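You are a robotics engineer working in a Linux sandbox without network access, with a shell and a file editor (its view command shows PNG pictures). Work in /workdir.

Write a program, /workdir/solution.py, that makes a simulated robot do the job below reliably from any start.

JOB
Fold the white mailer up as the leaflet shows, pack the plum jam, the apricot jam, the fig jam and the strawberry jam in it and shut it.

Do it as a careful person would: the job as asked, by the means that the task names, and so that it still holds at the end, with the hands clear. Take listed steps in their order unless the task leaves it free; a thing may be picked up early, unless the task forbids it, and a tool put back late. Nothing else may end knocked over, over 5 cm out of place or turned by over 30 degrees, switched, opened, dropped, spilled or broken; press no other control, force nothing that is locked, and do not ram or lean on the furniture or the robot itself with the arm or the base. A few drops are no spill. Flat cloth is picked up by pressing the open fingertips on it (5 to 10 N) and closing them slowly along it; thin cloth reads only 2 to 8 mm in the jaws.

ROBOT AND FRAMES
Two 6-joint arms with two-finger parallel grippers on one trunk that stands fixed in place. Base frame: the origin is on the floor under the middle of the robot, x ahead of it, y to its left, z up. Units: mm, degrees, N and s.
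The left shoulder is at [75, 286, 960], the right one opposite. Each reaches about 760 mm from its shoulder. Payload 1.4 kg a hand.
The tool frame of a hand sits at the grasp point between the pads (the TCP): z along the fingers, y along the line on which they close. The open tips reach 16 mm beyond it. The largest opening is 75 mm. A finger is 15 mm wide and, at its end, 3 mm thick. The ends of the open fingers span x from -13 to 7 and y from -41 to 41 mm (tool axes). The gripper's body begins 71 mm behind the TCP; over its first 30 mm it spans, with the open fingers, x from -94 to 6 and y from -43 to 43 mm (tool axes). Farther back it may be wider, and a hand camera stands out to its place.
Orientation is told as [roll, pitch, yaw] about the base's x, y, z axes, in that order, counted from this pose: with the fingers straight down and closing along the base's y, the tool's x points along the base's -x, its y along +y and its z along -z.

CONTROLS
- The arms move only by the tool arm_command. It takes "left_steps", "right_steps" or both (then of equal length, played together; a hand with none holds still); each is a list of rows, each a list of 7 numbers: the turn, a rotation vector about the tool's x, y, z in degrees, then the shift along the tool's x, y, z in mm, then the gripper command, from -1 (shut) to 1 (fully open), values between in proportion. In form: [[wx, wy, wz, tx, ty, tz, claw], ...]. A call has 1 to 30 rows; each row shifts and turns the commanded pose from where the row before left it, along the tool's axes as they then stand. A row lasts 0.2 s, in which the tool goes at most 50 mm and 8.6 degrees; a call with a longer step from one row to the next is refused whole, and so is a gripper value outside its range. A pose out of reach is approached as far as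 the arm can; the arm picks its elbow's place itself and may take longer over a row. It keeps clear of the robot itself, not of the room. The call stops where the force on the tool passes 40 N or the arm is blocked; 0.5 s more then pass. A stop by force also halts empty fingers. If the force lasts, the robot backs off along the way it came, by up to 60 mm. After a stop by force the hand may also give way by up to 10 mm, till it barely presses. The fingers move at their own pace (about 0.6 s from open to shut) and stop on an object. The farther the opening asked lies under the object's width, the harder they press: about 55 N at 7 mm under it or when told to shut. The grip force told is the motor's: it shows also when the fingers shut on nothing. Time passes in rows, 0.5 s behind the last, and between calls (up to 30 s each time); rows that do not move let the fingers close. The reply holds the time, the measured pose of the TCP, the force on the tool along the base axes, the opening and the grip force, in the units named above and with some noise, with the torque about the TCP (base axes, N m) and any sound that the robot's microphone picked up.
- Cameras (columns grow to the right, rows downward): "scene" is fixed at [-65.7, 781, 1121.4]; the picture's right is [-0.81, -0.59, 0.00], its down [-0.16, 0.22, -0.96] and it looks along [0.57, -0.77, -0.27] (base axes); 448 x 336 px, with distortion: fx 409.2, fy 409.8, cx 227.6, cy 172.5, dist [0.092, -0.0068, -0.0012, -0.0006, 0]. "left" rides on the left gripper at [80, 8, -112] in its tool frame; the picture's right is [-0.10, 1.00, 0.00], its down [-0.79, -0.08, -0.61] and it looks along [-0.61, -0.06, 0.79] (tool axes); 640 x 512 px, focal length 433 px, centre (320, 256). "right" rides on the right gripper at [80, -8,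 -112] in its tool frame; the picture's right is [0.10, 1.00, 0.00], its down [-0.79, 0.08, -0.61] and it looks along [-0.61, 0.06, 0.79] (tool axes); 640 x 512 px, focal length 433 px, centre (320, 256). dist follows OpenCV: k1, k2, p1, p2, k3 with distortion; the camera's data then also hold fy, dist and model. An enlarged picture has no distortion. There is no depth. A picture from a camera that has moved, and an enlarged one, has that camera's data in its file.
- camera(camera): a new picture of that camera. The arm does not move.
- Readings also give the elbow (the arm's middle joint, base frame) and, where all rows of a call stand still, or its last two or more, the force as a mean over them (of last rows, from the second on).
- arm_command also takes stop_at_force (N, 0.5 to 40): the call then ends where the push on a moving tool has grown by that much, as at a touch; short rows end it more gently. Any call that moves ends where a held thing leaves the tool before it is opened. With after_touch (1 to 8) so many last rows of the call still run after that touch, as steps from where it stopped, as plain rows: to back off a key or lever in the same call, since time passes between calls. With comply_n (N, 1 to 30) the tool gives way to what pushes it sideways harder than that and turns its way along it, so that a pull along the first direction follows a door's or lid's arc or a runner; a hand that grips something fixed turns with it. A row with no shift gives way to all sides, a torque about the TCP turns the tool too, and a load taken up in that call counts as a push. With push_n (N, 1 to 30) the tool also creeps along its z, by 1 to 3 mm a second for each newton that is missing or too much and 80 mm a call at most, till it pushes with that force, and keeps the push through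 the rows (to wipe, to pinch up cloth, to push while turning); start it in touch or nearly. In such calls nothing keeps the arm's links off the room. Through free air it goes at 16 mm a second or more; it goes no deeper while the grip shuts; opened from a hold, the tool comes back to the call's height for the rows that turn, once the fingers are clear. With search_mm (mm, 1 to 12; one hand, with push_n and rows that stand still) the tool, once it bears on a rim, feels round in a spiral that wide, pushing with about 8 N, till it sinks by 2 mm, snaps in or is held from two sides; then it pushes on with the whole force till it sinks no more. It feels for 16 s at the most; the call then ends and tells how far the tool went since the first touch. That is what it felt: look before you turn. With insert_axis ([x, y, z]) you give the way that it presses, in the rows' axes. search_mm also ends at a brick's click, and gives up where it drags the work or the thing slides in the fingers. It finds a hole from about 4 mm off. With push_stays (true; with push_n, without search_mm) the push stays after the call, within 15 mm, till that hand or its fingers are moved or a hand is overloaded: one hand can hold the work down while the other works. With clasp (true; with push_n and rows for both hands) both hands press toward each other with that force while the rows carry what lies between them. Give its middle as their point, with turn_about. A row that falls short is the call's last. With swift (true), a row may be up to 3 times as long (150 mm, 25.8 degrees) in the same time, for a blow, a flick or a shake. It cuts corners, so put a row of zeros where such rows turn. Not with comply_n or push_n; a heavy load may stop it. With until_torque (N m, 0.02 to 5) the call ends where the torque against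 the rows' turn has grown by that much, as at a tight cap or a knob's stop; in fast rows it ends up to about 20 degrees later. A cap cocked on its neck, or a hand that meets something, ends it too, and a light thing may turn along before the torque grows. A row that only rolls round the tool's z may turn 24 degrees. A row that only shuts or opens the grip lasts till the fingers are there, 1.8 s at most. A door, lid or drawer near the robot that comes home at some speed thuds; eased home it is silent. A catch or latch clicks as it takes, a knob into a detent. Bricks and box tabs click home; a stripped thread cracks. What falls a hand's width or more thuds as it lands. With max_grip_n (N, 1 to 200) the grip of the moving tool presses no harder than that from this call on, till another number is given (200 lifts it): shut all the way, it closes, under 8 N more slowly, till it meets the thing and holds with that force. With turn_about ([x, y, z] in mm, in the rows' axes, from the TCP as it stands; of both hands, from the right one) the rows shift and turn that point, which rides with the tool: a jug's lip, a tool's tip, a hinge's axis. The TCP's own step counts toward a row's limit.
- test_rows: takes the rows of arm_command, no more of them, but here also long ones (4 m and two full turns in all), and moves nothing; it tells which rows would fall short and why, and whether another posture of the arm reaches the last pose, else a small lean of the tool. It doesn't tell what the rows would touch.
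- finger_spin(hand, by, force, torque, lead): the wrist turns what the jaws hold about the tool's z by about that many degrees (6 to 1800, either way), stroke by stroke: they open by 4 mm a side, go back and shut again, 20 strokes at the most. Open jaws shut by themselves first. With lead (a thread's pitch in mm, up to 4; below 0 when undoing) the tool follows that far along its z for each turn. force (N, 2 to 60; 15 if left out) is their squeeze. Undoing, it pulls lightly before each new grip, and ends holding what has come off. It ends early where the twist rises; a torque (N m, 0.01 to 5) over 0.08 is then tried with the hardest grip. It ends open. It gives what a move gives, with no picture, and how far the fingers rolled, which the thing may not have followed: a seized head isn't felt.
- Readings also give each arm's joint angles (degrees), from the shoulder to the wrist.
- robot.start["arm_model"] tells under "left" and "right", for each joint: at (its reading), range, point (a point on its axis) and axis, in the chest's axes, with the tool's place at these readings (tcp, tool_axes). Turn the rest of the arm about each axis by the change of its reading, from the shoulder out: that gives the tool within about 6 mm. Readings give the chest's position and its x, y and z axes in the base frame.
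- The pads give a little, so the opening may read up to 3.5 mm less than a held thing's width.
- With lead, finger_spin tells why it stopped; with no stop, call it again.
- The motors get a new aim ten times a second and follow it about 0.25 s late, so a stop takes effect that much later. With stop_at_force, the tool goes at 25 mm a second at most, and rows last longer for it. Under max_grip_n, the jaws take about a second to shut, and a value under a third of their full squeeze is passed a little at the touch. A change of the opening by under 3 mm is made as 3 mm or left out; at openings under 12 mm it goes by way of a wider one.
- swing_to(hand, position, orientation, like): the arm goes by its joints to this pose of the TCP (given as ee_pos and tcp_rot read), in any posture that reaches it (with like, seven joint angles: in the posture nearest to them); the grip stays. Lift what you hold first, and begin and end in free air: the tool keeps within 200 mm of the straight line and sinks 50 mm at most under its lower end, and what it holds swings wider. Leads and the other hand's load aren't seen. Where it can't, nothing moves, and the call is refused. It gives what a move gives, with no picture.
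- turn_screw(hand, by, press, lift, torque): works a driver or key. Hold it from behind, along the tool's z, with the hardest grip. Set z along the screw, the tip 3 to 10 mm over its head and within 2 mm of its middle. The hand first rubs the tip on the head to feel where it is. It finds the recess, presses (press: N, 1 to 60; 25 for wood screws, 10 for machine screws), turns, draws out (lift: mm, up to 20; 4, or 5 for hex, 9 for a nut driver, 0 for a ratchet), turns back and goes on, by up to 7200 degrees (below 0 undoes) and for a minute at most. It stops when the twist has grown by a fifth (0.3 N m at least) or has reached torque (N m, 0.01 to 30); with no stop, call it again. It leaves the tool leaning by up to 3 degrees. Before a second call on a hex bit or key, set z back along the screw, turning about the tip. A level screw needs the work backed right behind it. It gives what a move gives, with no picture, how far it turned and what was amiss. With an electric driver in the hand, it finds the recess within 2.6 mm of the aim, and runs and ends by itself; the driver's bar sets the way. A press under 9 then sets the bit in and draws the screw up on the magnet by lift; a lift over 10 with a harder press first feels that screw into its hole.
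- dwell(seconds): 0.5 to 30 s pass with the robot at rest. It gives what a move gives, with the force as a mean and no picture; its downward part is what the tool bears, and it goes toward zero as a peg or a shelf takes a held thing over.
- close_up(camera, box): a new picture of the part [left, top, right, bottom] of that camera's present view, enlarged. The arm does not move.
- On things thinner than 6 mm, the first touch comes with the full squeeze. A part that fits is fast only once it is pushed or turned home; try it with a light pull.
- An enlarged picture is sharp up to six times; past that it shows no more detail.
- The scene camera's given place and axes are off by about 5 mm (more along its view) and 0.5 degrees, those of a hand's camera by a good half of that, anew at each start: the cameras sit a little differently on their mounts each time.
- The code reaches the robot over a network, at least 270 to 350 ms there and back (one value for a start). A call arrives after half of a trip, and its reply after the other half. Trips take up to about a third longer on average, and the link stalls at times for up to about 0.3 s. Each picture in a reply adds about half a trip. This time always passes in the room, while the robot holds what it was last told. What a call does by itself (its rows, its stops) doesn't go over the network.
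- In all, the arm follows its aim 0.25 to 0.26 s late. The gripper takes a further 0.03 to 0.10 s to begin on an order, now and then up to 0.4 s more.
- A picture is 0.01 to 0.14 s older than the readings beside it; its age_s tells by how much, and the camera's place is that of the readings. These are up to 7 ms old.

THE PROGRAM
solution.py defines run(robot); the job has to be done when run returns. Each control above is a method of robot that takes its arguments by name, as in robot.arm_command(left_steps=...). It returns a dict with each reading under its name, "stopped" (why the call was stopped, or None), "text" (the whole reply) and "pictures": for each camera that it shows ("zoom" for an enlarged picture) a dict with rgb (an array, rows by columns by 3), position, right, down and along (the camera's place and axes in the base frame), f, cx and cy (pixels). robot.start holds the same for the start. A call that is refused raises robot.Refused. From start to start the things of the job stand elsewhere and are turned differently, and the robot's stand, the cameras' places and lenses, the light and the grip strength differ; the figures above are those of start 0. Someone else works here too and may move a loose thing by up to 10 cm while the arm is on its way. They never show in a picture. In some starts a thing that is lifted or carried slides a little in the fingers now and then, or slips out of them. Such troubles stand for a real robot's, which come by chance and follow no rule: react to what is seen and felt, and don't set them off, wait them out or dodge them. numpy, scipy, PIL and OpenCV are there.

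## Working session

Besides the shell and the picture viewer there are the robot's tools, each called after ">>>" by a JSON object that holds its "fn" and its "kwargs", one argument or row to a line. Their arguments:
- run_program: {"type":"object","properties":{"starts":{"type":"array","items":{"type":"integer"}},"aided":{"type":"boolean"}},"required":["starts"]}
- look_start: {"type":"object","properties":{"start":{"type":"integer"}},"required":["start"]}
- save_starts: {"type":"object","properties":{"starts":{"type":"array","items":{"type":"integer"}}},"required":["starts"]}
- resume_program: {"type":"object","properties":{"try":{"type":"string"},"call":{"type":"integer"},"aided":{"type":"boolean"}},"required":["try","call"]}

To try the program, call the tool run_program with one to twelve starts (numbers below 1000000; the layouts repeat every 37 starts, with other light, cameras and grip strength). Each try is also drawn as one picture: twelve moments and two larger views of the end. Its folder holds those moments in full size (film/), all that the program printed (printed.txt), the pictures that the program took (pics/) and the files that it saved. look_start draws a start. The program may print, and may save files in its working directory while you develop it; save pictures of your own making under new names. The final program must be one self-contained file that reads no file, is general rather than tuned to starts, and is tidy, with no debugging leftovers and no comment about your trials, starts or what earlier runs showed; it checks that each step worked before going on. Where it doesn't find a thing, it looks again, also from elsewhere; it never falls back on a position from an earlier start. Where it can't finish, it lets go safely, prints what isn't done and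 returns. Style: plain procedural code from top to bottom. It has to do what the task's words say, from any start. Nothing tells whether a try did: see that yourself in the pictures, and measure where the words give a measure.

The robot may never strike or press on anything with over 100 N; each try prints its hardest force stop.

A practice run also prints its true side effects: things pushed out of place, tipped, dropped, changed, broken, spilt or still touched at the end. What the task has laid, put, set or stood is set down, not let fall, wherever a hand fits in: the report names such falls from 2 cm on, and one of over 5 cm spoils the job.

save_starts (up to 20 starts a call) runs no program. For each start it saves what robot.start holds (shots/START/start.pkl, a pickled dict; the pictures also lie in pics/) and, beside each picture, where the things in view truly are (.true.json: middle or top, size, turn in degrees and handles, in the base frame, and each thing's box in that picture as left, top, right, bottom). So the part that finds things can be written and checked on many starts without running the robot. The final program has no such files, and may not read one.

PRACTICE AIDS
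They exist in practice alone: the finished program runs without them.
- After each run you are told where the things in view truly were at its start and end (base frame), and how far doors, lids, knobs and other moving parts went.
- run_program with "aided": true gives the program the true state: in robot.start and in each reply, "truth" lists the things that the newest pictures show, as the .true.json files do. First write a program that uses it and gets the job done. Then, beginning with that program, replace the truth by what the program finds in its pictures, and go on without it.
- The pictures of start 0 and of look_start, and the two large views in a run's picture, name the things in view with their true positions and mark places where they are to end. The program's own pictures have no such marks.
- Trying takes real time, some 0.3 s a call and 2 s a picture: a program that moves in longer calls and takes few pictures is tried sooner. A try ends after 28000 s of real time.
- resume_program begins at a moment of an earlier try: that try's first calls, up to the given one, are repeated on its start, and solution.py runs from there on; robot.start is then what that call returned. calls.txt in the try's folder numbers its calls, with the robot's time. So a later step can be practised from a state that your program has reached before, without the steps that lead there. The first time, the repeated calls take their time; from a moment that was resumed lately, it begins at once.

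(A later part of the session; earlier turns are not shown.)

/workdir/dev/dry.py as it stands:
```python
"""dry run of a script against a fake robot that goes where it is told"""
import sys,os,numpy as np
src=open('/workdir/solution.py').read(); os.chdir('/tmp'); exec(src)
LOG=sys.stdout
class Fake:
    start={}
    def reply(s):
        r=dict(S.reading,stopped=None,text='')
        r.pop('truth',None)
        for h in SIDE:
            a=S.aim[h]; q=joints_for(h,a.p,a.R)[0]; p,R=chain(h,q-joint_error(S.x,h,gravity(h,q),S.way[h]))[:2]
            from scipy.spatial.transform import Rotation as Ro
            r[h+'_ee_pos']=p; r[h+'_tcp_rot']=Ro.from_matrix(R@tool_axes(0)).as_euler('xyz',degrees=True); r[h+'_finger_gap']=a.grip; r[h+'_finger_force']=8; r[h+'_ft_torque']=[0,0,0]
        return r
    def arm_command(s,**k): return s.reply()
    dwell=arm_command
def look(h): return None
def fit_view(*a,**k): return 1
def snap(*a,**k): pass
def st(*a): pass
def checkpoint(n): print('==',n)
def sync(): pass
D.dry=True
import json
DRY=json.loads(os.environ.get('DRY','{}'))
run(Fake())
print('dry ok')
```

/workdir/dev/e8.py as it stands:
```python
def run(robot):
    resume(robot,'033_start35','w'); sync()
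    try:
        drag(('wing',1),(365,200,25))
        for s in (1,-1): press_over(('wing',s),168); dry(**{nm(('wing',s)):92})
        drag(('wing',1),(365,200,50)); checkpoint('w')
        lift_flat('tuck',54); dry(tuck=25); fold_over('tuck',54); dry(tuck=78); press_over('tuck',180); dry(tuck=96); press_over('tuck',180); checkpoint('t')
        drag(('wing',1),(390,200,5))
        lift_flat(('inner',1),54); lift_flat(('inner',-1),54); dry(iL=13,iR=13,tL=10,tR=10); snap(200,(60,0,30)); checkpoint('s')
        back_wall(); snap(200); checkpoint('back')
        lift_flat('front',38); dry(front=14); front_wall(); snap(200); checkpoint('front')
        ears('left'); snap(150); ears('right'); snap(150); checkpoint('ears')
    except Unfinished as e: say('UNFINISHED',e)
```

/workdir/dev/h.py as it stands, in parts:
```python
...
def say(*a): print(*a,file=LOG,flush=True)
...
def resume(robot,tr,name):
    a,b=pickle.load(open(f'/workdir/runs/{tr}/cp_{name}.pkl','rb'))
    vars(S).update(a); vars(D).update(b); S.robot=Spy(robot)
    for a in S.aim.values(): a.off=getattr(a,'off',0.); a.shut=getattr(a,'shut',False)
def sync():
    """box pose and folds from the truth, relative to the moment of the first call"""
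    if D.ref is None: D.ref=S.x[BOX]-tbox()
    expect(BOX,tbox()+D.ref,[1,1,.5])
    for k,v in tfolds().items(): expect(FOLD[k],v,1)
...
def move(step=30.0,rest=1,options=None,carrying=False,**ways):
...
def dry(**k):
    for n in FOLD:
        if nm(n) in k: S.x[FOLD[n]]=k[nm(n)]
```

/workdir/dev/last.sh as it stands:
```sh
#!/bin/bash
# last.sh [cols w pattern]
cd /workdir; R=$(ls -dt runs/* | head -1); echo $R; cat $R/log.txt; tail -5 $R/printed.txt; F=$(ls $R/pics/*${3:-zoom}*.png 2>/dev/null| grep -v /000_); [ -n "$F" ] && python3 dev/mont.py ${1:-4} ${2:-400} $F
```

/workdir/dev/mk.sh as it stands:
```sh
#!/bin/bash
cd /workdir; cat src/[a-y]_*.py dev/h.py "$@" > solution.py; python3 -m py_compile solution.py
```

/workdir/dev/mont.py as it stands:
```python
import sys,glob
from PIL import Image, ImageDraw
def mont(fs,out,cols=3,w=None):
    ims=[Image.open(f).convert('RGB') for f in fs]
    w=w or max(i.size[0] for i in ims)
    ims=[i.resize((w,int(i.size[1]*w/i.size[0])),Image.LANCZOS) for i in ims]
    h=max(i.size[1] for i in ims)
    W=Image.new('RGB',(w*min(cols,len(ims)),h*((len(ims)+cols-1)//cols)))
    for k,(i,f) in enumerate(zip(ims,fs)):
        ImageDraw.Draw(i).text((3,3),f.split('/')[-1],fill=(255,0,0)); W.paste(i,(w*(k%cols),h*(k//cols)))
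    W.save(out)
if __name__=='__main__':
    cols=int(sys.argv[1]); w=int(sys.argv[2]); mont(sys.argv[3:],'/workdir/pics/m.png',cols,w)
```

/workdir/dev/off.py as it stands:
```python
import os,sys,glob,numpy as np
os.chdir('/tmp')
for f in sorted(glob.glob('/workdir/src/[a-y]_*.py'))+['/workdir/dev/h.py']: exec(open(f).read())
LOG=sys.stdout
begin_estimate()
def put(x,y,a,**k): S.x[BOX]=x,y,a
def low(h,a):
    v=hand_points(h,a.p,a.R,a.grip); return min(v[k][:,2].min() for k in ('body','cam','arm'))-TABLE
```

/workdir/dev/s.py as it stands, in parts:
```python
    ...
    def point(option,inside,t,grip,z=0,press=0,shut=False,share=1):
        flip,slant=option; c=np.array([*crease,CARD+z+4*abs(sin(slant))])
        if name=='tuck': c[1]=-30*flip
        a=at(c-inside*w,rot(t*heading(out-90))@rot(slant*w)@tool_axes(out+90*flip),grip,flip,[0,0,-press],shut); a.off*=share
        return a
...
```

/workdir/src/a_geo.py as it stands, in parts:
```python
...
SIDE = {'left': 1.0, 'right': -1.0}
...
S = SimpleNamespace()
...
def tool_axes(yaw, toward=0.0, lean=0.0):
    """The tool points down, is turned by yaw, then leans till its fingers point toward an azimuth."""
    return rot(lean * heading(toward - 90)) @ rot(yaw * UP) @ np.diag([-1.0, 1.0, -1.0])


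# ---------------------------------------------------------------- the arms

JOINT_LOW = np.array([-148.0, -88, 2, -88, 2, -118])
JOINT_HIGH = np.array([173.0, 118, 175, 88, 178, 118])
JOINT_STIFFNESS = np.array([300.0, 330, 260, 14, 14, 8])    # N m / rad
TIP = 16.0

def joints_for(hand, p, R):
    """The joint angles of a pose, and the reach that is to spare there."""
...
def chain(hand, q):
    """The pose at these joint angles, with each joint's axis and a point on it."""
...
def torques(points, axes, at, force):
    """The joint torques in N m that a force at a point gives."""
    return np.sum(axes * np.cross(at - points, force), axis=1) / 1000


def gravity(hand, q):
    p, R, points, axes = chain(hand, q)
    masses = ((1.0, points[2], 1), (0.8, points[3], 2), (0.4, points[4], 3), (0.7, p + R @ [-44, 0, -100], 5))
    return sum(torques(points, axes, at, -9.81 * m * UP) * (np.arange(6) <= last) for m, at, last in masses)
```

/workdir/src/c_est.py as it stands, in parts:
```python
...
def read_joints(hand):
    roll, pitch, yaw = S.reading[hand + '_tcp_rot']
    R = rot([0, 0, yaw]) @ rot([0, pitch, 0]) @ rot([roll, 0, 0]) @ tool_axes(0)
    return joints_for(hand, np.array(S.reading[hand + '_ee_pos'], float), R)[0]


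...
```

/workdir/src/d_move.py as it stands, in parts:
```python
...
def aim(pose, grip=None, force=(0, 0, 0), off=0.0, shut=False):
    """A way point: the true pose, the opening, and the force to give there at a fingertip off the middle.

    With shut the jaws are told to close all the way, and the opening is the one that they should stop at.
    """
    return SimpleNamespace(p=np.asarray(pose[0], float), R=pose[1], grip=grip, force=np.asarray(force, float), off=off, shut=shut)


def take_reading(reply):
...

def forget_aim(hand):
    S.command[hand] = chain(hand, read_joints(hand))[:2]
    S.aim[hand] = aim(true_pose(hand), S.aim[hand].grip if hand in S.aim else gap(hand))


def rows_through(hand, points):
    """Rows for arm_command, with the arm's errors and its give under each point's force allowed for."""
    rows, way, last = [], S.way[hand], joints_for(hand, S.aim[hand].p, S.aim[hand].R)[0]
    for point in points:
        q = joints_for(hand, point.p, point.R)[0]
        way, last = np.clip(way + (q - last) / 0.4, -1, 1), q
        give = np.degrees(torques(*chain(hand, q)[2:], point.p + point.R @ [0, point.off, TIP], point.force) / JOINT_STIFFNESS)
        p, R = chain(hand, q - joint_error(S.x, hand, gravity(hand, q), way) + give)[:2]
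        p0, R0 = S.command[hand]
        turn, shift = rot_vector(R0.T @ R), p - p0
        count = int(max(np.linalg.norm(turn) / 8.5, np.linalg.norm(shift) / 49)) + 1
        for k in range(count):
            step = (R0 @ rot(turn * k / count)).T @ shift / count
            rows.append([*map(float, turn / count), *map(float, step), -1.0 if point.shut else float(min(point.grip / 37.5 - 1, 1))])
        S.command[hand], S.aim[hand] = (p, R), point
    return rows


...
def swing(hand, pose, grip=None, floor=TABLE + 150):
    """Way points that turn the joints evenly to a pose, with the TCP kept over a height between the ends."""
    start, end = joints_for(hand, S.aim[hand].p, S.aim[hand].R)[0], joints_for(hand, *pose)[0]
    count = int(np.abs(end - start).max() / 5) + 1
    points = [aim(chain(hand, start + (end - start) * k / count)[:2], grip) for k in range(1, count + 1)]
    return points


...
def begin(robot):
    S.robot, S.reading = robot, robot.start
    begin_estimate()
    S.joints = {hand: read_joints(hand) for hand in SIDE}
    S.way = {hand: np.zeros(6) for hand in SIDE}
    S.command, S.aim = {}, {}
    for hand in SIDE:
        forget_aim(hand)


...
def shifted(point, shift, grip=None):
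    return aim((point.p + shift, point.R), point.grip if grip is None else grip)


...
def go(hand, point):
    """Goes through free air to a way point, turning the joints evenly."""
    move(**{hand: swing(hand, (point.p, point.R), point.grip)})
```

>>> {"fn": "resume_program", "kwargs": {
  "try": "033_start35",
  "call": 69,
  "aided": true
}}

```text
start 35: the program ran to its end; ended at 357 s after 47 calls; force stops 1, the hardest at 42 N; side effects: jam box flap is still touched; picture: runs/035_start35/film.png
truly, at the start (base frame, mm): white mailer middle [388.0, 149.0, 771.0], turned -86.0 degrees; plum jam middle [497.0, -108.0, 799.0], turned -120.0 degrees; white mailer inside top [392.0, 149.0, 773.0], turned -86.0 degrees; apricot jam middle [443.0, -167.0, 799.0], turned -144.0 degrees; fig jam middle [502.0, -221.0, 799.0], turned -120.0 degrees; strawberry jam middle [556.0, -162.0, 799.0], turned -144.0 degrees; white mailer front wall middle [300.0, 142.0, 771.0], turned to 0.0 degrees (shut 90.0, open 0.0); white mailer right front ear middle [309.0, 32.0, 771.0], turned to -0.0 degrees (shut 90.0, open 0.0); white mailer right inner wall middle [402.0, -40.0, 771.0], turned to 0.0 degrees (shut 90.0, open 0.0); white mailer right wall top middle [400.0, -6.0, 771.0], turned to 0.0 degrees (shut 90.0, open 0.0); white mailer right outer wall middle [397.0, 29.0, 771.0], turned to -0.0 degrees (shut 90.0, open 0.0); jam tray middle [499.0, -164.0, 776.0], turned -132.0 degrees; white mailer left front ear middle [293.0, 252.0, 771.0], turned to -0.0 degrees (shut 90.0, open 0.0); white mailer left outer wall middle [379.0, 268.0, 771.0], turned to -0.0 degrees (shut 90.0, open 0.0); white mailer back wall middle [477.0,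 155.0, 771.0], turned to -0.0 degrees (shut 90.0, open 0.0); white mailer right back ear middle [484.0, 45.0, 771.0], turned to 0.0 degrees (shut 90.0, open 0.0)
truly, at the end (base frame, mm): white mailer middle [306.0, 125.0, 772.0], turned -41.0 degrees; plum jam middle [497.0, -108.0, 799.0], turned -120.0 degrees; white mailer inside top [309.0, 128.0, 773.0], turned -41.0 degrees; apricot jam middle [443.0, -167.0, 799.0], turned -144.0 degrees; fig jam middle [502.0, -221.0, 799.0], turned -120.0 degrees; strawberry jam middle [556.0, -162.0, 799.0], turned -144.0 degrees; white mailer tuck flap middle [450.0, 291.0, 796.0], turned to 116.8 degrees (shut 90.0, open 0.0); white mailer left lid wing middle [365.0, 309.0, 795.0], turned to 91.9 degrees (shut 90.0, open 0.0); white mailer lid middle [422.0, 258.0, 771.0], turned to -0.1 degrees (shut 90.0, open 0.0); white mailer right lid wing middle [482.0, 207.0, 795.0], turned to 85.6 degrees (shut 90.0, open 0.0); white mailer back wall middle [365.0, 193.0, 772.0], turned to -0.1 degrees (shut 90.0, open 0.0); white mailer left back ear middle [280.0, 264.0, 772.0], turned to 0.9 degrees (shut 90.0, open 0.0); white mailer right back ear middle [447.0, 119.0, 772.0], turned to 0.3 degrees (shut 90.0, open 0.0); white mailer left outer wall middle [216.0, 204.0, 771.0], turned to -0.4 degrees (shut 90.0, open 0.0); white mailer left wall top middle [189.0, 226.0, 771.0], turned to 0.2 degrees (shut 90.0, open 0.0); white mailer right outer wall middle [397.0, 47.0, 772.0], turned to 0.0 degrees (shut 90.0, open 0.0)
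truly, parts that move: white mailer front wall turns from 90 (shut) to 0 (open) degrees: 0 at the start, 0 to 0 on the way, 0 at the end; white mailer right front ear turns from 90 (shut) to 0 (open) degrees: -0 at the start, -0 to -0 on the way, -0 at the end; white mailer right inner wall turns from 90 (shut) to 0 (open) degrees: 0 at the start, 0 to 1.7 on the way, 1.1 at the end; white mailer right wall top turns from 90 (shut) to 0 (open) degrees: 0 at the start, 0 to 2 on the way, 1 at the end; white mailer right outer wall turns from 90 (shut) to 0 (open) degrees: -0 at the start, -0 to 4.2 on the way, 0 at the end; white mailer left front ear turns from 90 (shut) to 0 (open) degrees: -0 at the start, -0 to -0 on the way, -0 at the end; white mailer left outer wall turns from 90 (shut) to 0 (open) degrees: -0 at the start, -0.4 to 0.2 on the way, -0.4 at the end; white mailer back wall turns from 90 (shut) to 0 (open) degrees: -0 at the start, -0.3 to 0.1 on the way, -0.1 at the end
```

```bash
cd /workdir; dev/last.sh 3 420
```

```text
runs/035_start35
drag (-1, -15)
72 grip l [179.   80.8  12.9] e [-7.   4.1 -9.1] F [ 0.4 -0.3  1.6] g 2.2 31 iR=2? tR=2? oR=4? wL=91 wR=76 B[404. 141.   8.]
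73 dragged l [114.1 188.5  17.5] e [-11.1   0.3  -6.5] F [ 2.5  0.9 -0.8] g 2.2 31 iR=2? tR=2? oR=4? wL=90 wR=76 B[362. 195.  24.] tilt1 z774.0
74 off iR=2? tR=2? oR=4? wL=80 wR=76 B[362. 195.  24.]
wL option (-1, -15)
76 down 58 l [173.   62.2   0.3] e [-13.    5.1  -5.6] F [-0.5  0.3 19.9] g 74.8 0 iR=2? tR=2? oR=4? wL=80 wR=76 B[362. 195.  24.]
77 half l [175.4  39.    8.7] e [-10.6   3.3  -7.9] F [-0.  -2.4 27.1] g 39.8 0 iR=2? tR=2? wL=134 wR=76 B[362. 196.  24.]
78 peak l [173.   32.5   0.5] e [-13.    4.1  -7.9] F [ 0.6 -2.7 28.1] g 18.5 0 iR=2? tR=2? wL=166 wR=76 B[362. 196.  24.]
79 off iR=2? tR=2? wL=93 wR=76 B[362. 197.  25.]
wR option (1, 20)
81 down 55 l [172.4 -52.8  -3.8] e [-13.6   6.9 -10. ] F [-1.6 -2.9 25.3] g 74.8 0 wL=93 wR=60 B[353. 199.  30.]
82 half l [167.7 -28.2   1.4] e [-18.3   9.3 -15.1] F [-1.4  2.2 27.1] g 38.1 0 wL=93 wR=119 B[353. 199.  30.]
   near 83 {'l body-wL': -1}
83 peak l [167.7 -21.6  -3.7] e [-18.3   8.2 -12.5] F [ 0.9  2.6 25.2] g 18.5 13 wL=93 wR=154 B[353. 199.  30.]
84 off wL=93 wR=86 B[357. 198.  29.]
drag (-1, 0)
87 grip l [179.3  82.6  19.1] e [-6.7  5.9 -2.9] F [ 1.1 -0.7  1.5] g 2.2 30 wL=92 wR=86 B[356. 200.  30.]
88 dragged l [142.  133.4  21.3] e [-10.1   5.1  -2.7] F [ 1.1 -0.5 -0.3] g 2.2 31 wL=92 wR=86 B[357. 196.  49.]
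89 off wL=92 wR=86 B[357. 197.  49.]
== checkpoint w call 89
tuck option (-1, 0)
91 down l [257.4  41.8  -3. ] e [ 0.2 11.8 -3.4] F [-0.4 -0.7 22.1] g 59.9 1 wL=92 wR=86 B[357. 197.  49.]
  try -2 18 46.5 0.0
93 13 l [244.7  41.7  -1.6] e [-12.1  11.7  -8.9] F [-0.6 -0.2 13.6] g 0.0 30 wL=92 wR=86 B[358. 198.  49.]
94 off wL=92 wR=86 B[352. 189.  49.]
95 down l [258.7  42.4  -3.9] e [ 1.6 12.4 -3.5] F [ 1.4 -2.  21.1] g 61.0 8 wL=92 wR=86 B[352. 189.  49.]
  try -3.5 18 60.8 58.5
97 13 l [255.8  41.4   3.1] e [-0.9 11.4 -4.9] F [ 4.1 -0.8 18.4] g 58.5 10 wL=92 wR=86 tuck=13 B[352. 188.  49.]
98 top l [238.1  44.   19.9] e [-5.1 14.  -6.5] F [ 5.   1.1 18.6] g 52.1 12 wL=92 wR=86 tuck=56 B[348. 185.  49.]
99 off wL=92 wR=86 tuck=25 B[348. 184.  49.]
tuck option (-1, 0)
101 down l [245.8  41.   -1.8] e [-2.2 11.  -5.2] F [ 3.4 -1.  19.2] g 70.6 8 wL=92 wR=86 tuck=25 B[347. 182.  49.]
102 shut l [245.6  41.   -1.7] e [-2.3 11.  -5.2] F [ 2.   0.5 18.8] g 70.3 7 wL=92 wR=86 tuck=25 B[346. 181.  49.]
103 tilted 99 51 l [217.6  42.4   8.2] e [-12.1  12.4 -15.6] F [ 2.  -0.4 11. ] g 20.2 0 wL=92 wR=86 tuck=125 B[346. 181.  49.]
104 press l [212.1  44.7   3.5] e [-6.2 14.7 -6.8] F [ 4.8  0.1 23.2] g 15.4 0 wL=92 wR=86 tuck=135 B[345. 180.  49.]
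105 closed l [209.8  44.9  -0.3] e [-5.7 14.9 -6.8] F [ 4.6  0.3 24.1] g 7.0 0 wL=92 wR=86 tuck=145 B[345. 180.  49.]
106 off wL=92 wR=86 tuck=78 B[347. 182.  48.]
tuck option (-1, 0)
108 down 56 l [208.   39.4  -0.6] e [-4.8  9.4 -5.4] F [ 2.9 -1.3 17.8] g 74.8 0 wL=92 wR=86 tuck=61 B[335. 165.  49.]
109 half l [180.4  44.    8.4] e [-9.3 14.  -6.8] F [-0.8 -0.4 26. ] g 36.4 0 wL=92 wR=86 tuck=124 B[335. 166.  49.]
   !! 110 stopped in row 13 (left hand): the held thing left the tool; the commanded pose is now the
111 peak l [192.4  35.6  -2.2] e [11.9  5.6 -5.4] F [ 3.6  0.4 21.6] g 9.8 0 wL=92 wR=86 tuck=90 B[330. 150.  50.]
112 off wL=92 wR=86 tuck=83 B[319. 142.  48.]
tuck option (-1, 0)
114 down 62 l [201.4  35.1  -0.5] e [-5.7  5.1 -5.3] F [ 0.9 -0.8 16.3] g 75.0 0 wL=92 wR=86 tuck=65 B[305. 124.  49.]
115 half l [177.1  38.5   9.5] e [-8.9  8.5 -6.6] F [-0.3  1.3 27.4] g 39.8 0 wL=92 wR=86 tuck=122 B[305. 124.  49.]
   !! 116 stopped in row 13 (left hand): the force on the tool passed its limit at 42 N (the reading [-1.3, -5.9, 23.5] [0.0, -0.1, -0.3]
UNFINISHED stopped
```

```bash
cd /workdir; cat runs/033_start35/log.txt | cut -c1-170; sed -n 60,76p runs/035_start35/calls.txt | cut -c1-200
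```

```text
wL option (-1, -30)
38 down l [178.7 102.9  -4. ] e [-7.3  2.2 -6.4] F [-4.4  0.3 25.2] g 58.0 10  B[388. 148.   4.]
  try -2 18 58.0 57.4
40 13 l [179.4 101.3   3.4] e [-6.6  1.1 -7.1] F [-3.6  0.9 23.5] g 57.4 8 wL=15 B[388. 149.   4.]
41 top l [182.8  89.8  20.2] e [-3.2  2.2 -7.3] F [ 0.8 -0.1 19.8] g 49.6 12 wL=59 B[389. 149.   4.]
42 off wL=25 B[388. 150.   4.]
wL option (-1, -30)
44 down l [177.8  92.9  -1.9] e [-8.2  3.1 -7.3] F [-3.7  2.9 22.1] g 69.2 2 wL=27 B[388. 150.   4.]
45 shut l [178.3  93.2  -1.8] e [-7.7  3.4 -7.2] F [-2.3  1.7 22.9] g 68.0 10 wL=27 B[389. 150.   4.]
46 tilted 103 46 l [182.5  74.2  17.3] e [-3.5  4.1 -6.8] F [ 0.8 -0.9 17.5] g 40.3 6 wL=101 B[389. 150.   4.]
47 press l [180.3  70.4  10.8] e [-5.7  4.3 -9.7] F [ 1.6 -1.6 24.4] g 35.8 0 wL=114 B[389. 149.   4.]
48 close 28 l [181.7  67.1   8. ] e [-4.3  3.9 -8.7] F [-0.2  0.1 24.6] g 26.9 0 wL=124 B[389. 149.   4.]
49 close 18 l [181.6  64.3   4.2] e [-4.4  3.9 -8.6] F [-0.4  1.  23.9] g 17.6 0 wL=134 B[389. 149.   4.]
50 close 9 l [181.8  62.3   0.6] e [-4.2  4.7 -8.3] F [-0.4 -0.2 24.2] g 9.0 0 wL=144 B[389. 149.   4.]
52 off wL=80 B[389. 149.   4.]
wR option (1, 30)
54 down l [179.2 -99.8  -4.4] e [-6.8  1.  -6.8] F [-2.6  0.  23.2] g 56.8 6 wL=80 B[390. 147.   4.]
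  try -2 18 56.8 54.9
56 13 l [ 178.8 -100.4    2.1] e [-7.2 -0.2 -8.2] F [-4.8  0.5 24.8] g 54.9 10 wL=80 wR=15 B[390. 147.   4.]
57 top l [177.8 -88.3  16.6] e [ -8.2  -0.5 -10.3] F [-0.9  0.3 19.9] g 49.6 10 wL=80 wR=58 B[390. 147.   4.]
58 off tR=2 oR=4 wL=80 wR=25 B[396. 140.   5.]
wR option (1, 35)
60 down l [178.7 -88.6  -3.2] e [-7.3  1.2 -8.9] F [-2.4 -2.9 24.2] g 68.6 0 tR=2 oR=4 wL=80 wR=25 B[397. 140.   5.]
61 shut l [179.6 -88.6  -2.2] e [-6.4  1.3 -7.9] F [-3.2 -0.8 21.7] g 67.2 8 tR=2 oR=4 wL=80 wR=26 B[397. 140.   5.]
62 tilted 103 46 l [176.8 -71.7  15.1] e [-9.2 -1.9 -9.4] F [ 1.8 -3.5 17.1] g 45.4 8 tR=2 oR=4 wL=80 wR=84 B[395. 145.   6.]
   !! 63 stopped in row 4 (left hand): the held thing left the tool; the commanded pose is now the measured one
64 press l [172.5 -67.7   4.8] e [-13.5  -0.1 -18. ] F [ 0.  -2.6 23.6] g 40.6 0 tR=2 oR=4 wL=80 wR=98 B[394. 146.   6.]
65 close 30 l [172.1 -63.8  -1. ] e [-13.9   0.  -18.7] F [ 1.1 -3.2 25.6] g 28.0 0 tR=2 oR=4 wL=80 wR=114 B[394. 146.   6.]
   near 66 {'l body-wL': 4}
66 close 20 l [172.  -61.3  -4.4] e [-14.   -0.3 -18.2] F [ 0.3 -2.2 26.2] g 18.5 0 tR=2 oR=4 wL=80 wR=125 B[394. 146.   6.]
   near 67 {'l body-wL': 0}
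67 close 11 l [172.2 -58.   -8.2] e [-13.8   0.2 -18.1] F [-0.6 -3.2 24.4] g 8.4 0 tR=2 oR=4 wL=80 wR=136 B[394. 146.   6.]
   near 69 {'l body-wL': 2}
69 off iR=2 tR=2 oR=4 wL=80 wR=76 B[402. 138.   7.]
== checkpoint w call 69
drag (-1, -15)
72 grip l [179.9  80.8  13.3] e [-6.1  4.1 -8.7] F [-4.1  1.   0.7] g 2.2 31 iR=2? tR=2? oR=4? wL=91 wR=76 B[404. 140.   8.]
73 dragged l [ 46.9 239.1  21.4] e [-10.7   0.2  -2.6] F [ 1.4  0.6 -1.4] g 2.2 31 iR=2? tR=2? oR=4? wL=91 wR=76 B[354. 197.  47.] tilt2 z776.0
74 off iR=2? tR=2? oR=4? wL=80 wR=76 B[354. 197.  47.]
tuck option (-1, 0)
76 down l [257.4  56.5  -3.3] e [ 0.3 12.5 -3.6] F [-0.4 -1.9 23.7] g 59.6 1 iR=2? tR=2? oR=4? wL=80 wR=76 B[354. 198.  47.]
  try -2 18 54.9 28.6
78 13 l [246.8  57.5   0.4] e [-9.9 13.5 -7.8] F [-1.2 -0.2 19.5] g 28.6 0 iR=2? tR=2? oR=4? wL=80 wR=76 B[354. 198.  47.]
79 off iR=2? tR=2? oR=4? wL=80 wR=76 B[351. 193.  47.]
   !! 80 stopped in row 16 (left hand): the force on the tool passed its limit at 40 N (the readings are from after the stop); the commanded pose is now the measured one
UNFINISHED stopped
60 169.7 s arm_command
61 176.2 s arm_command
62 181.3 s arm_command
63 183.1 s arm_command
64 185.1 s arm_command
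65 187.0 s arm_command
66 189.2 s arm_command
67 191.4 s arm_command
68 191.8 s close_up
69 196.9 s arm_command
70 199.5 s arm_command
71 201.6 s arm_command
72 205.4 s arm_command
73 209.6 s arm_command
74 212.9 s arm_command
75 214.3 s arm_command
76 218.4 s arm_command
```

View /workdir/runs/035_start35/film.png

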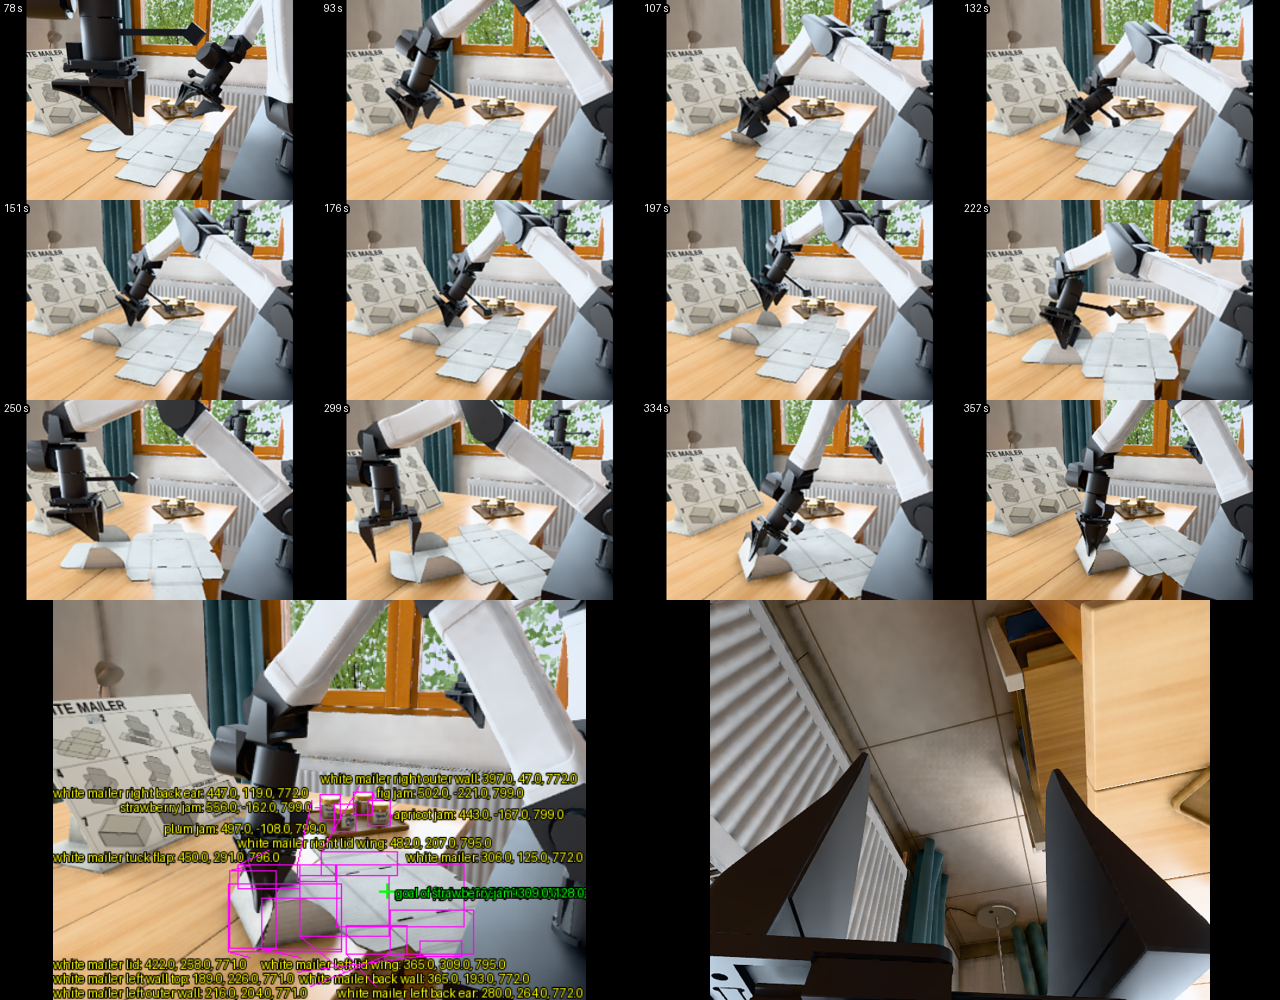

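```bash
cd /workdir; for r in 026 028 030 031 032 034; do echo == $r; grep -h ' e \[' runs/${r}_start35/log.txt | cut -c1-120 | head -8; done; cat dev/comp.py; cat dev/e9.py
```

```text
== 026
39 down l [-95.9  36.3  -1. ] e [-7.2  1.3 -2.4] F [-3.1 -1.5 17. ] g 74.8 0  B[388. 149.   4.]
40 shut l [-90.6  36.3  -1.6] e [-1.8  1.3 -3. ] F [-2.2 -2.3 16.9] g 61.3 10  B[387. 149.   4.]
41 tilt10 l [-89.9  35.2   5.1] e [-0.5  0.2 -3.3] F [-2.2 -0.3 13.7] g 60.8 8 front=12 B[387. 149.   4.]
42 tilt25 l [-87.   35.   12.5] e [ 0.   0.  -3.7] F [ 0.1 -2.  18.4] g 59.4 10 front=27 B[387. 149.   4.]
43 tilt40 l [-81.6  34.7  19. ] e [ 0.9 -0.3 -4.3] F [-2.7 -0.6 15.3] g 59.1 10 front=41 B[387. 149.   4.]
45 off l [-97.6  35.8  82.1] e [-2.6  0.8 -0.5] F [ 1.  -0.5 -0.1] g 75.0 0 front=14 B[387. 147.   5.]
47 down l [  0.  183.3  -1.9] e [ 0.  -0.4 -3.3] F [ 0.5 -1.  11.9] g 74.8 0 front=14 B[387. 147.   5.]
48 shut l [ -0.  183.9  -2.3] e [-0.   0.2 -3.7] F [ 0.1  0.3 14.6] g 70.0 6 front=14 B[387. 147.   5.]
== 028
38 down l [180.9  98.4  -1.3] e [-5.1  0.7 -2.7] F [-0.9 -0.2 16.7] g 74.8 0  B[388. 149.   4.]
39 close l [180.9  98.5  -1.6] e [-5.1  0.8 -3. ] F [-3.   1.2 15.6] g 57.1 6 wL=2 B[387. 146.   4.]
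40 shut l [179.7  98.7  -2.9] e [-6.3  1.  -4.3] F [-2.5  1.5 22.5] g 57.1 6 wL=2 B[388. 146.   4.]
41 tilt l [182.9  84.9  22. ] e [-3.1  0.7 -4.9] F [ 0.8 -0.2 14.9] g 49.3 8 wL=64 B[388. 146.   3.]
42 off l [183.9 107.9  80.2] e [-2.1  1.8 -2.5] F [ 4.  -0.7  1.2] g 75.0 0 wL=29 B[388. 146.   3.]
45 hold r [-26.3 -18.   -7.7] e [ -6.3  -8.  -10.5] F [-2.6 -3.7 25.6] g 0.0 38 wL=29 B[388. 147.   3.]
46 at l [180.3 100.3  14. ] e [-1.7  0.9 -3.8] F [ 2.6  0.4 -0.5] g 25.8 0 wL=29 B[388. 147.   3.]
48 grip l [180.8  99.7  14.7] e [-1.2  0.3 -3.1] F [-0.9  0.6 -0.1] g 2.2 50 wL=36 B[389. 147.   3.]
== 030
44 down l [  0.4 182.8  -1.9] e [ 0.4  1.1 -3.3] F [2.7 1.1 8.3] g 74.8 0 wL=29 B[388. 147.   3.]
45 close l [  0.4 182.4  -1.7] e [ 0.4  0.7 -3.1] F [3.4 0.8 8.5] g 70.3 8 wL=29 B[388. 146.   3.]
46 shut l [  0.1 182.4  -2.1] e [ 0.1  0.7 -3.5] F [ 1.   1.1 10. ] g 70.3 7 wL=29 B[388. 146.   3.]
47 tilt l [  5.8 151.2   4.1] e [  5.8 -13.8 -28.4] F [-1.3  0.2  1.1] g 0.0 31 iL=2 wL=29 B[390. 139.   3.]
48 off l [ -1.1 184.4  82.3] e [-1.1  1.  -0.4] F [ 0.7 -0.2 -0.8] g 74.5 0 iL=2 wL=29 B[389. 139.   4.]
50 down l [  -4.  -178.9    2.8] e [-4.   2.8  1.4] F [-3.9  4.6 21.3] g 74.2 0 iL=2? wL=29? B[389. 139.   4.]
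51 close l [  -3.4 -181.7    2.9] e [-3.4 -0.   1.5] F [-2.4  2.3 19.6] g 67.8 0 iL=2? wL=29? B[389. 139.   4.]
52 shut l [  -4.4 -185.3   -0.2] e [-4.4 -3.7 -1.6] F [-3.   0.7 22.8] g 49.6 5 iL=2? wL=29? B[389. 139.   4.]
== 031
== 032
40 dragged l [ 25.6 -21.5   1.6] e [  5.6 -21.5  -1.2] F [ 1.2 -6.3 14.3] g 69.4 0  B[378. 164.   4.]
43 down l [179.3 102.5  -3.1] e [-6.7  1.7 -5.2] F [-2.2  0.5 21.2] g 57.4 7  B[374. 169.   4.]
45 13 l [179.4 101.9   3.4] e [-6.6  1.7 -6.6] F [-0.8  0.9 21.5] g 56.8 6 wL=15 B[374. 169.   4.]
46 top l [182.1  89.5  20.2] e [-3.9  1.7 -6.9] F [-0.3  1.5 17.1] g 49.8 8 wL=58 B[374. 169.   4.]
49 down l [178.3  92.2  -1.8] e [-7.7  2.3 -6.9] F [-0.5  2.  22.3] g 68.6 0 wL=28 B[374. 169.   4.]
50 shut l [178.8  92.3  -1.5] e [-7.2  2.5 -6.6] F [-0.   1.2 20.7] g 67.5 9 wL=28 B[374. 169.   4.]
51 tilted 103 46 l [181.5  74.2  18. ] e [-4.5  4.3 -5.8] F [ 0.3  1.5 17.4] g 42.8 7 wL=97 B[374. 169.   4.]
52 press l [181.8  67.8  14. ] e [-4.2  1.  -7.2] F [-1.6 -3.9 24.7] g 38.9 5 wL=112 B[374. 168.   4.]
== 034
37 2 r [ -2.8 -55.5   0.9] e [-2.8 -5.5 -1.9] F [-2.9 -1.8  3.3] g 0.0 36  B[388. 149.   4.]
38 8 r [ -3.7 -56.1  -1.1] e [-3.7 -6.1 -3.9] F [-3.8 -5.1 12.4] g 0.0 36  B[388. 149.   4.]
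39 16 r [ -6.5 -56.8  -4. ] e [-6.5 -6.8 -6.8] F [-3.5 -4.6 25.8] g 0.0 36  B[388. 149.   4.]
40 24 r [-10.7 -61.  -11.9] e [-10.7 -11.  -14.7] F [-0.8 -2.5 27.4] g 0.0 36  B[388. 149.   4.]
41 16 r [ -6.3 -56.4  -3.8] e [-6.3 -6.4 -6.6] F [-2.  -4.8 24.1] g 0.0 36  B[388. 149.   4.]
42 8 r [ -4.6 -54.7  -1.2] e [-4.6 -4.7 -4. ] F [-2.8 -4.4 13.9] g 0.0 36  B[388. 149.   4.]
46 2 r [ -4.8 -52.7  -0.3] e [-4.8 -2.7 -3.1] F [-2.2 -0.6  0.5] g 0.0 36  B[388. 149.   4.]
47 8 r [ -5.3 -53.5  -2.4] e [-5.3 -3.5 -5.2] F [-1.1 -1.1  9.1] g 0.0 36  B[388. 149.   4.]
exec(open('/workdir/dev/off.py').read())
from scipy.optimize import least_squares
R=pickle.load(open('/workdir/runs/034_start35/rec.pkl','rb'))
np.set_printoptions(precision=2,suppress=True,linewidth=200)
for r in R:
    h=r['h']; p,A,pts,ax=chain(h,r['q']); r['tau']=torques(pts,ax,p,r['F'])+ax@r['T']; r['g']=gravity(h,r['q']); r['dq']=r['q']-joints_for(h,*r['cmd'])[0]
    r['J']=np.radians(np.cross(ax,p+16*A[:,2]-pts)).T; r['tip']=r['true'][0]+16*r['true'][1][:,2]
for j in range(6):
    t=np.array([r['tau'][j] for r in R]); d=np.array([r['dq'][j] for r in R]); g=np.array([r['g'][j] for r in R])
    c=np.linalg.lstsq(np.c_[t,g,np.ones_like(t)],d,rcond=None)[0]; print(j,'servo deg/Nm',c,'rms',np.std(d-np.c_[t,g,np.ones_like(t)]@c).round(2))
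for i in range(12):
    rs=R[7*i:7*i+7]
    print(i,rs[0]['h'][0],'g',rs[2]['g'][1:5],'| tau2',np.array([r['tau'][1] for r in rs[2:5]]),'tau3',np.array([r['tau'][2] for r in rs[2:5]]),'dz',np.array([r['tip'][2]-772.8 for r in rs[2:5]]))
def res(x,show=False):
    out=[]
    for i in range(12):
        rs=[R[7*i+k] for k in (2,3,5,6)]
        P=np.array([r['tip']+r['J']@(x[:6]*r['tau']+np.r_[0,0,x[6:10]]*(np.tanh((r['g']*x[10]+r['tau'])/.15)-np.tanh(r['g']*x[10]/.15))) for r in rs])
        if show: print(i,P[:,2]-772.8,(P-P.mean(0))[:,0],(P-P.mean(0))[:,1])
        out+=list(((P-P.mean(0))*[.5,.5,1]).ravel())
    return np.r_[out,x[:10]*.3,(x[10]-1)*3]
s=least_squares(res,np.r_[np.zeros(10),1.],loss='soft_l1',f_scale=.4); print(s.x); res(s.x,True)
def run(robot):
    resume(robot,'014_start35','cal'); sync(); REC=[]
    def rec(h,k):
        REC.append(dict(h=h,k=k,cmd=S.command[h],q=read_joints(h),F=np.array(S.reading[h+'_contact_force']),T=np.array(S.reading[h+'_ft_torque']),aim=S.aim[h],true=true_pose(h),x=S.x.copy(),way=S.way[h].copy(),box=tbox()))
    def press(h,spot,yaw,tw,lean):
        ax=tool_axes(yaw,tw,lean); P=np.array([*spot,CARD])
        go(h,at(P+[0,0,60],ax,0))
        move(15,3,**{h:[at(P+[0,0,8],ax,0)]}); rec(h,0)
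        for k,f in enumerate((2,8,16,24,16,8)):
            ok=move(15,3,**{h:[at(P,ax,0,0,[0,0,-f])]}); rec(h,k+1); st(f,h)
            if not ok: break
        move(15,**{h:[at(P+[0,0,8],ax,0),at(P+[0,0,80],ax,0)]})
    for a in (((0,-50),90,75,35),((0,-50),0,60,30),((0,-100),-60,40,15),((60,-60),60,50,45)): press('right',*a)
    park('right')
    for a in (((0,0),0,0,0),((0,0),-90,0,0),((150,50),0,0,30),((100,50),0,-50,50),((50,50),0,50,50),((0,50),-90,-90,40),((-30,0),-90,180,25),((0,0),90,0,35)): press('left',*a)
    pickle.dump(REC,open('rec.pkl','wb'))
```

```bash
cd /workdir; cat > /tmp/a.py <<'E'
exec(open('/workdir/dev/off.py').read())
R=pickle.load(open('/workdir/runs/034_start35/rec.pkl','rb'))
np.set_printoptions(precision=2,suppress=True,linewidth=200)
for r in R:
    if r['k']==0:
        h=r['h']; p,A,pts,ax=chain(h,r['q']); dq=r['q']-joints_for(h,*r['cmd'])[0]
        print(h[0],'dq',dq,'way',r['way'].round(0),'g',gravity(h,r['q'])[1:],'e',p-r['cmd'][0])
E
python3 /tmp/a.py
```

```text
r dq [ 0.05 -0.21 -0.36  0.68  0.67 -0.06] way [-1.  1.  1. -1. -1.  1.] g [9.79 4.71 0.64 0.11 0.  ] e [ 1.3  -0.84  2.43]
r dq [ 0.07 -0.29 -0.03  0.26 -0.46 -0.27] way [-1.  1.  1. -1.  1.  1.] g [10.02  4.71  0.6   0.07  0.  ] e [-1.49  0.95  2.58]
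r dq [ 0.12 -0.19 -0.14  0.4  -0.24 -0.1 ] way [-1.  1.  1. -1.  1.  1.] g [ 9.33  4.42  0.33  0.01 -0.  ] e [-1.49  0.99  1.87]
r dq [ 0.13 -0.08 -0.43  0.86  0.7   0.49] way [ 1.  1.  1. -1. -1. -1.] g [9.91 4.69 0.88 0.03 0.  ] e [ 0.11 -0.48  1.13]
l dq [ 0.06 -0.13 -0.22  0.48 -0.48 -0.2 ] way [ 1.  1.  1. -1. -1.  1.] g [ 8.67  4.05 -0.01  0.02 -0.  ] e [-0.87 -1.4   2.  ]
l dq [-0.22 -0.33  0.07  0.36 -0.31  0.26] way [ 1.  1.  1. -1. -0. -1.] g [ 8.23  3.95 -0.01  0.02  0.  ] e [-1.01  0.97  1.71]
l dq [ 0.03 -0.41 -0.07  0.75 -0.71 -0.43] way [-1.  1.  1. -1.  1.  1.] g [ 9.21  4.56  0.6  -0.04 -0.  ] e [-1.84 -1.71  2.55]
l dq [ 0.   -0.11 -0.23  0.81  0.39  0.22] way [-1.  1.  1. -1. -1. -0.] g [ 7.77  3.59  0.7   0.22 -0.  ] e [-0.4   0.69 -0.05]
l dq [-0.   -0.19 -0.37  0.77 -0.61 -0.21] way [ 1.  1.  1. -1.  1.  1.] g [ 8.67  3.7   0.07 -0.33  0.  ] e [-0.59 -1.18  1.53]
l dq [ 0.07 -0.48 -0.02  0.58  0.68  0.35] way [-1.  1.  1. -1. -1. -1.] g [ 6.64  3.52  0.1   0.3  -0.  ] e [-1.01  1.4   1.62]
l dq [-0.04 -0.21 -0.56  0.9  -0.4  -0.29] way [ 1.  1.  1. -1.  1.  1.] g [ 9.55  3.77 -0.47  0.11  0.  ] e [ 0.12 -1.03  4.01]
l dq [-0.69 -0.18  0.04  0.21 -0.98 -1.1 ] way [-0.  1.  1. -1.  1.  1.] g [ 4.84  2.93  0.63 -0.09 -0.  ] e [-0.54  1.34 -0.15]
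```

```bash
cd /workdir; cat > dev/e10.py <<'E'
def rpy(R):
    M=R@tool_axes(0)
    return [float(np.degrees(a)) for a in (np.arctan2(M[2,1],M[2,2]),-np.arcsin(M[2,0]),np.arctan2(M[1,0],M[0,0]))]
def run(robot):
    resume(robot,'033_start35','w'); sync(); h='left'
    def show(t):
        q=read_joints(h); say(t,q-joints_for(h,*S.command[h])[0],chain(h,q)[0]-S.command[h][0],S.reading['clock'])
    show('now')
    r=S.robot.test_rows(left_steps=[[0,0,0,0,0,0,1]]); say(r['text'],list(r))
    r=S.robot.test_rows(left_steps=[[0,0,0,0,0,900,1]]); say(r['text'])
    for k in range(3):
        p,R=S.command[h]; q=joints_for(h,p,R)[0]
        r=S.robot.swing_to(hand=h,position=list(map(float,p)),orientation=rpy(R),like=list(map(float,np.insert(q,2,0)))); take_reading(r); show('swung')
        if k==0: say(r['text'][:300])
        a=S.aim[h]
        move(**{h:[shifted(a,[0,0,40])]}); show('up'); move(**{h:[a]}); show('down')
E
dev/mk.sh dev/s.py dev/e10.py
```

```text
(no output)
```

>>> {"fn": "resume_program", "kwargs": {
  "try": "033_start35",
  "call": 69,
  "aided": true
}}

```text
start 35: the program ran to its end; ended at 210 s after 11 calls; force stops 0; side effects: none; picture: runs/036_start35/film.png
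truly, at the start (base frame, mm): white mailer middle [388.0, 149.0, 771.0], turned -86.0 degrees; plum jam middle [497.0, -108.0, 799.0], turned -120.0 degrees; white mailer inside top [392.0, 149.0, 773.0], turned -86.0 degrees; apricot jam middle [443.0, -167.0, 799.0], turned -144.0 degrees; fig jam middle [502.0, -221.0, 799.0], turned -120.0 degrees; strawberry jam middle [556.0, -162.0, 799.0], turned -144.0 degrees; white mailer front wall middle [300.0, 142.0, 771.0], turned to 0.0 degrees (shut 90.0, open 0.0); white mailer right front ear middle [309.0, 32.0, 771.0], turned to -0.0 degrees (shut 90.0, open 0.0); white mailer right inner wall middle [402.0, -40.0, 771.0], turned to 0.0 degrees (shut 90.0, open 0.0); white mailer right wall top middle [400.0, -6.0, 771.0], turned to 0.0 degrees (shut 90.0, open 0.0); white mailer right outer wall middle [397.0, 29.0, 771.0], turned to -0.0 degrees (shut 90.0, open 0.0); jam tray middle [499.0, -164.0, 776.0], turned -132.0 degrees; white mailer left front ear middle [293.0, 252.0, 771.0], turned to -0.0 degrees (shut 90.0, open 0.0); white mailer left outer wall middle [379.0, 268.0, 771.0], turned to -0.0 degrees (shut 90.0, open 0.0); white mailer back wall middle [477.0, 155.0, 771.0], turned to -0.0 degrees (shut 90.0, open 0.0); white mailer right back ear middle [484.0, 45.0, 771.0], turned to 0.0 degrees (shut 90.0, open 0.0)
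truly, at the end (base frame, mm): white mailer middle [402.0, 138.0, 772.0], turned -83.0 degrees; plum jam middle [497.0, -108.0, 799.0], turned -120.0 degrees; white mailer inside top [406.0, 139.0, 773.0], turned -83.0 degrees; apricot jam middle [443.0, -167.0, 799.0], turned -144.0 degrees; fig jam middle [502.0, -221.0, 799.0], turned -120.0 degrees; strawberry jam middle [556.0, -162.0, 799.0], turned -144.0 degrees; white mailer right lid wing middle [588.0, 76.0, 794.0], turned to 75.8 degrees (shut 90.0, open 0.0); white mailer right back ear middle [502.0, 39.0, 772.0], turned to 0.4 degrees (shut 90.0, open 0.0); white mailer lid middle [578.0, 158.0, 772.0], turned to 0.2 degrees (shut 90.0, open 0.0); white mailer back wall middle [491.0, 148.0, 772.0], turned to -0.2 degrees (shut 90.0, open 0.0); white mailer tuck flap middle [661.0, 168.0, 772.0], turned to 0.4 degrees (shut 90.0, open 0.0); white mailer right outer wall middle [416.0, 19.0, 774.0], turned to 4.2 degrees (shut 90.0, open 0.0); white mailer left lid wing middle [569.0, 239.0, 794.0], turned to 79.7 degrees (shut 90.0, open 0.0); white mailer right wall top middle [420.0, -15.0, 777.0], turned to 2.0 degrees (shut 90.0, open 0.0); white mailer right inner wall middle [424.0, -49.0, 782.0], turned to 1.7 degrees (shut 90.0, open 0.0); white mailer left back ear middle [477.0, 258.0, 772.0], turned to 1.1 degrees (shut 90.0, open 0.0)
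truly, parts that move: white mailer front wall turns from 90 (shut) to 0 (open) degrees: 0 at the start, 0 to 0 on the way, 0 at the end; white mailer right front ear turns from 90 (shut) to 0 (open) degrees: -0 at the start, -0 to -0 on the way, -0 at the end; white mailer right inner wall turns from 90 (shut) to 0 (open) degrees: 0 at the start, 0 to 1.7 on the way, 1.7 at the end; white mailer right wall top turns from 90 (shut) to 0 (open) degrees: 0 at the start, 0 to 2 on the way, 2 at the end; white mailer right outer wall turns from 90 (shut) to 0 (open) degrees: -0 at the start, -0 to 4.2 on the way, 4.2 at the end; white mailer left front ear turns from 90 (shut) to 0 (open) degrees: -0 at the start, -0 to -0 on the way, -0 at the end; white mailer left outer wall turns from 90 (shut) to 0 (open) degrees: -0 at the start, -0 to -0 on the way, -0 at the end; white mailer back wall turns from 90 (shut) to 0 (open) degrees: -0 at the start, -0.2 to -0 on the way, -0.2 at the end
```

```bash
cd /workdir; dev/last.sh 3 420
```

```text
runs/036_start35
now [-0.1  2.5 -2.8  2.2 -0.4  1. ] [ -0.7  -0.8 -11.2] 196.9
every row is in reach ['stopped', 'text', 'every row is in reach', 'truth', 'pictures']
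left hand would fall short: row 1 (row 1: the arm is stretched; short by 791.0 mm and 0.0 degrees; no clear posture reaches the last pose from here)
swung [-0.1  0.5 -0.3  1.1 -0.3  0.6] [-3.2  1.3 -4.5] 198.6
clock: 198.6
left_ee_pos: [576.3, 63.5, 856.4]
left_tcp_rot: [-3.4, -32.8, 8.8]
left_contact_force: [3.3, -1.7, 1.0]
left_ft_torque: [0.0, 0.03, 0.03]
left_finger_gap: 75.0
left_finger_force: 0.0
left_joint angles: [26.9, 53.5, 0.0, 57.8, 39.2, 105.5, 30.6]
left_elbow: [267.1, 195.2, 1116.9]
right_e
up [-0.   0.2  0.5 -1.1 -0.3  0.4] [ 1.6 -1.9 -3.8] 200.1
down [-0.1 -0.3 -0.   0.5 -0.4  0.4] [-1.2  0.3  1.9] 201.5
swung [-0.  -0.2  0.   0.4 -0.3  0.4] [-1.6 -0.3  1.1] 202.5
up [-0.   0.1  0.9 -1.3 -0.3  0.4] [ 1.  -1.7 -4.3] 204.0
down [ 0.  -0.3 -0.2  0.7 -0.3  0.4] [-1.6 -0.4  2.5] 205.4
swung [-0.  -0.3  0.2  0.4 -0.3  0.4] [-1.9 -0.2  1.4] 206.4
up [-0.   0.2  0.7 -1.2 -0.3  0.4] [ 1.4 -1.7 -4.4] 207.9
down [-0.  -0.6  0.9  0.1 -0.3  0.4] [-3.2  0.4  0.1] 209.4
```

```bash
cd /workdir; python3 - <<'E'
import re
s=open('src/a_geo.py').read()
s=s.replace("""JOINT_STIFFNESS = np.array([300.0, 330, 260, 14, 14, 8])    # N m / rad
""","""JOINT_STIFFNESS = np.array([300.0, 330, 260, 14, 14, 8])    # N m / rad, motor and gears together
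MOTOR_GIVE = np.array([0.12, 0.12, 0.15, 3.7, 4.3, 6.3])     # degrees / N m
FRICTION_LAG = np.array([0.08, 0.18, 0.25, 0.6, 0.4, 0.25])
""")
s=s.replace("""# ---------------------------------------------------------------- the arms
""","""def roll_pitch_yaw(R):
    M = R @ tool_axes(0)
    return np.degrees([np.arctan2(M[2, 1], M[2, 2]), -np.arcsin(M[2, 0]), np.arctan2(M[1, 0], M[0, 0])])


# ---------------------------------------------------------------- the arms
""")
open('src/a_geo.py','w').write(s)
s=open('src/d_move.py').read()
s=s.replace("""def forget_aim(hand):
    S.command[hand] = chain(hand, read_joints(hand))[:2]
""","""def forget_aim(hand):
    \"\"\"After a stop the commanded pose is no longer known, and is reckoned from the readings.\"\"\"
    q = read_joints(hand)
    p, _, points, axes = chain(hand, q)
    load = torques(points, axes, p, S.reading[hand + '_contact_force']) + axes @ S.reading[hand + '_ft_torque']
    S.command[hand], S.reckoned[hand] = chain(hand, q - MOTOR_GIVE * load)[:2], True
""")
s=s.replace("gravity(hand, q), way) + give)[:2]","gravity(hand, q), way) + give + FRICTION_LAG * way)[:2]")
s=s.replace("S.command, S.aim = {}, {}","S.command, S.aim, S.reckoned = {}, {}, {}")
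s=s.replace("""    move(**{hand: swing(hand, (point.p, point.R), point.grip)})
""","""    move(**{hand: swing(hand, (point.p, point.R), point.grip)})
    if S.reckoned[hand]:
        p, R = S.command[hand]
        like = np.insert(joints_for(hand, p, R)[0], 2, 0)
        take_reading(S.robot.swing_to(hand=hand, position=p.tolist(), orientation=roll_pitch_yaw(R).tolist(), like=like.tolist()))
        S.reckoned[hand] = False
""")
open('src/d_move.py','w').write(s)
s=open('dev/h.py').read()
s=s.replace("    for a in S.aim.values(): a.off","    if not hasattr(S,'reckoned'): S.reckoned={h:True for h in SIDE}\n    for a in S.aim.values(): a.off")
open('dev/h.py','w').write(s)
s=open('dev/dry.py').read()
s=s.replace("dwell=arm_command","dwell=swing_to=arm_command")
open('dev/dry.py','w').write(s)
E
dev/mk.sh dev/s.py dev/e8.py; python3 dev/dry.py | tail -2
```

```text
UNFINISHED the right arm cannot reach where it has to go
dry ok
```

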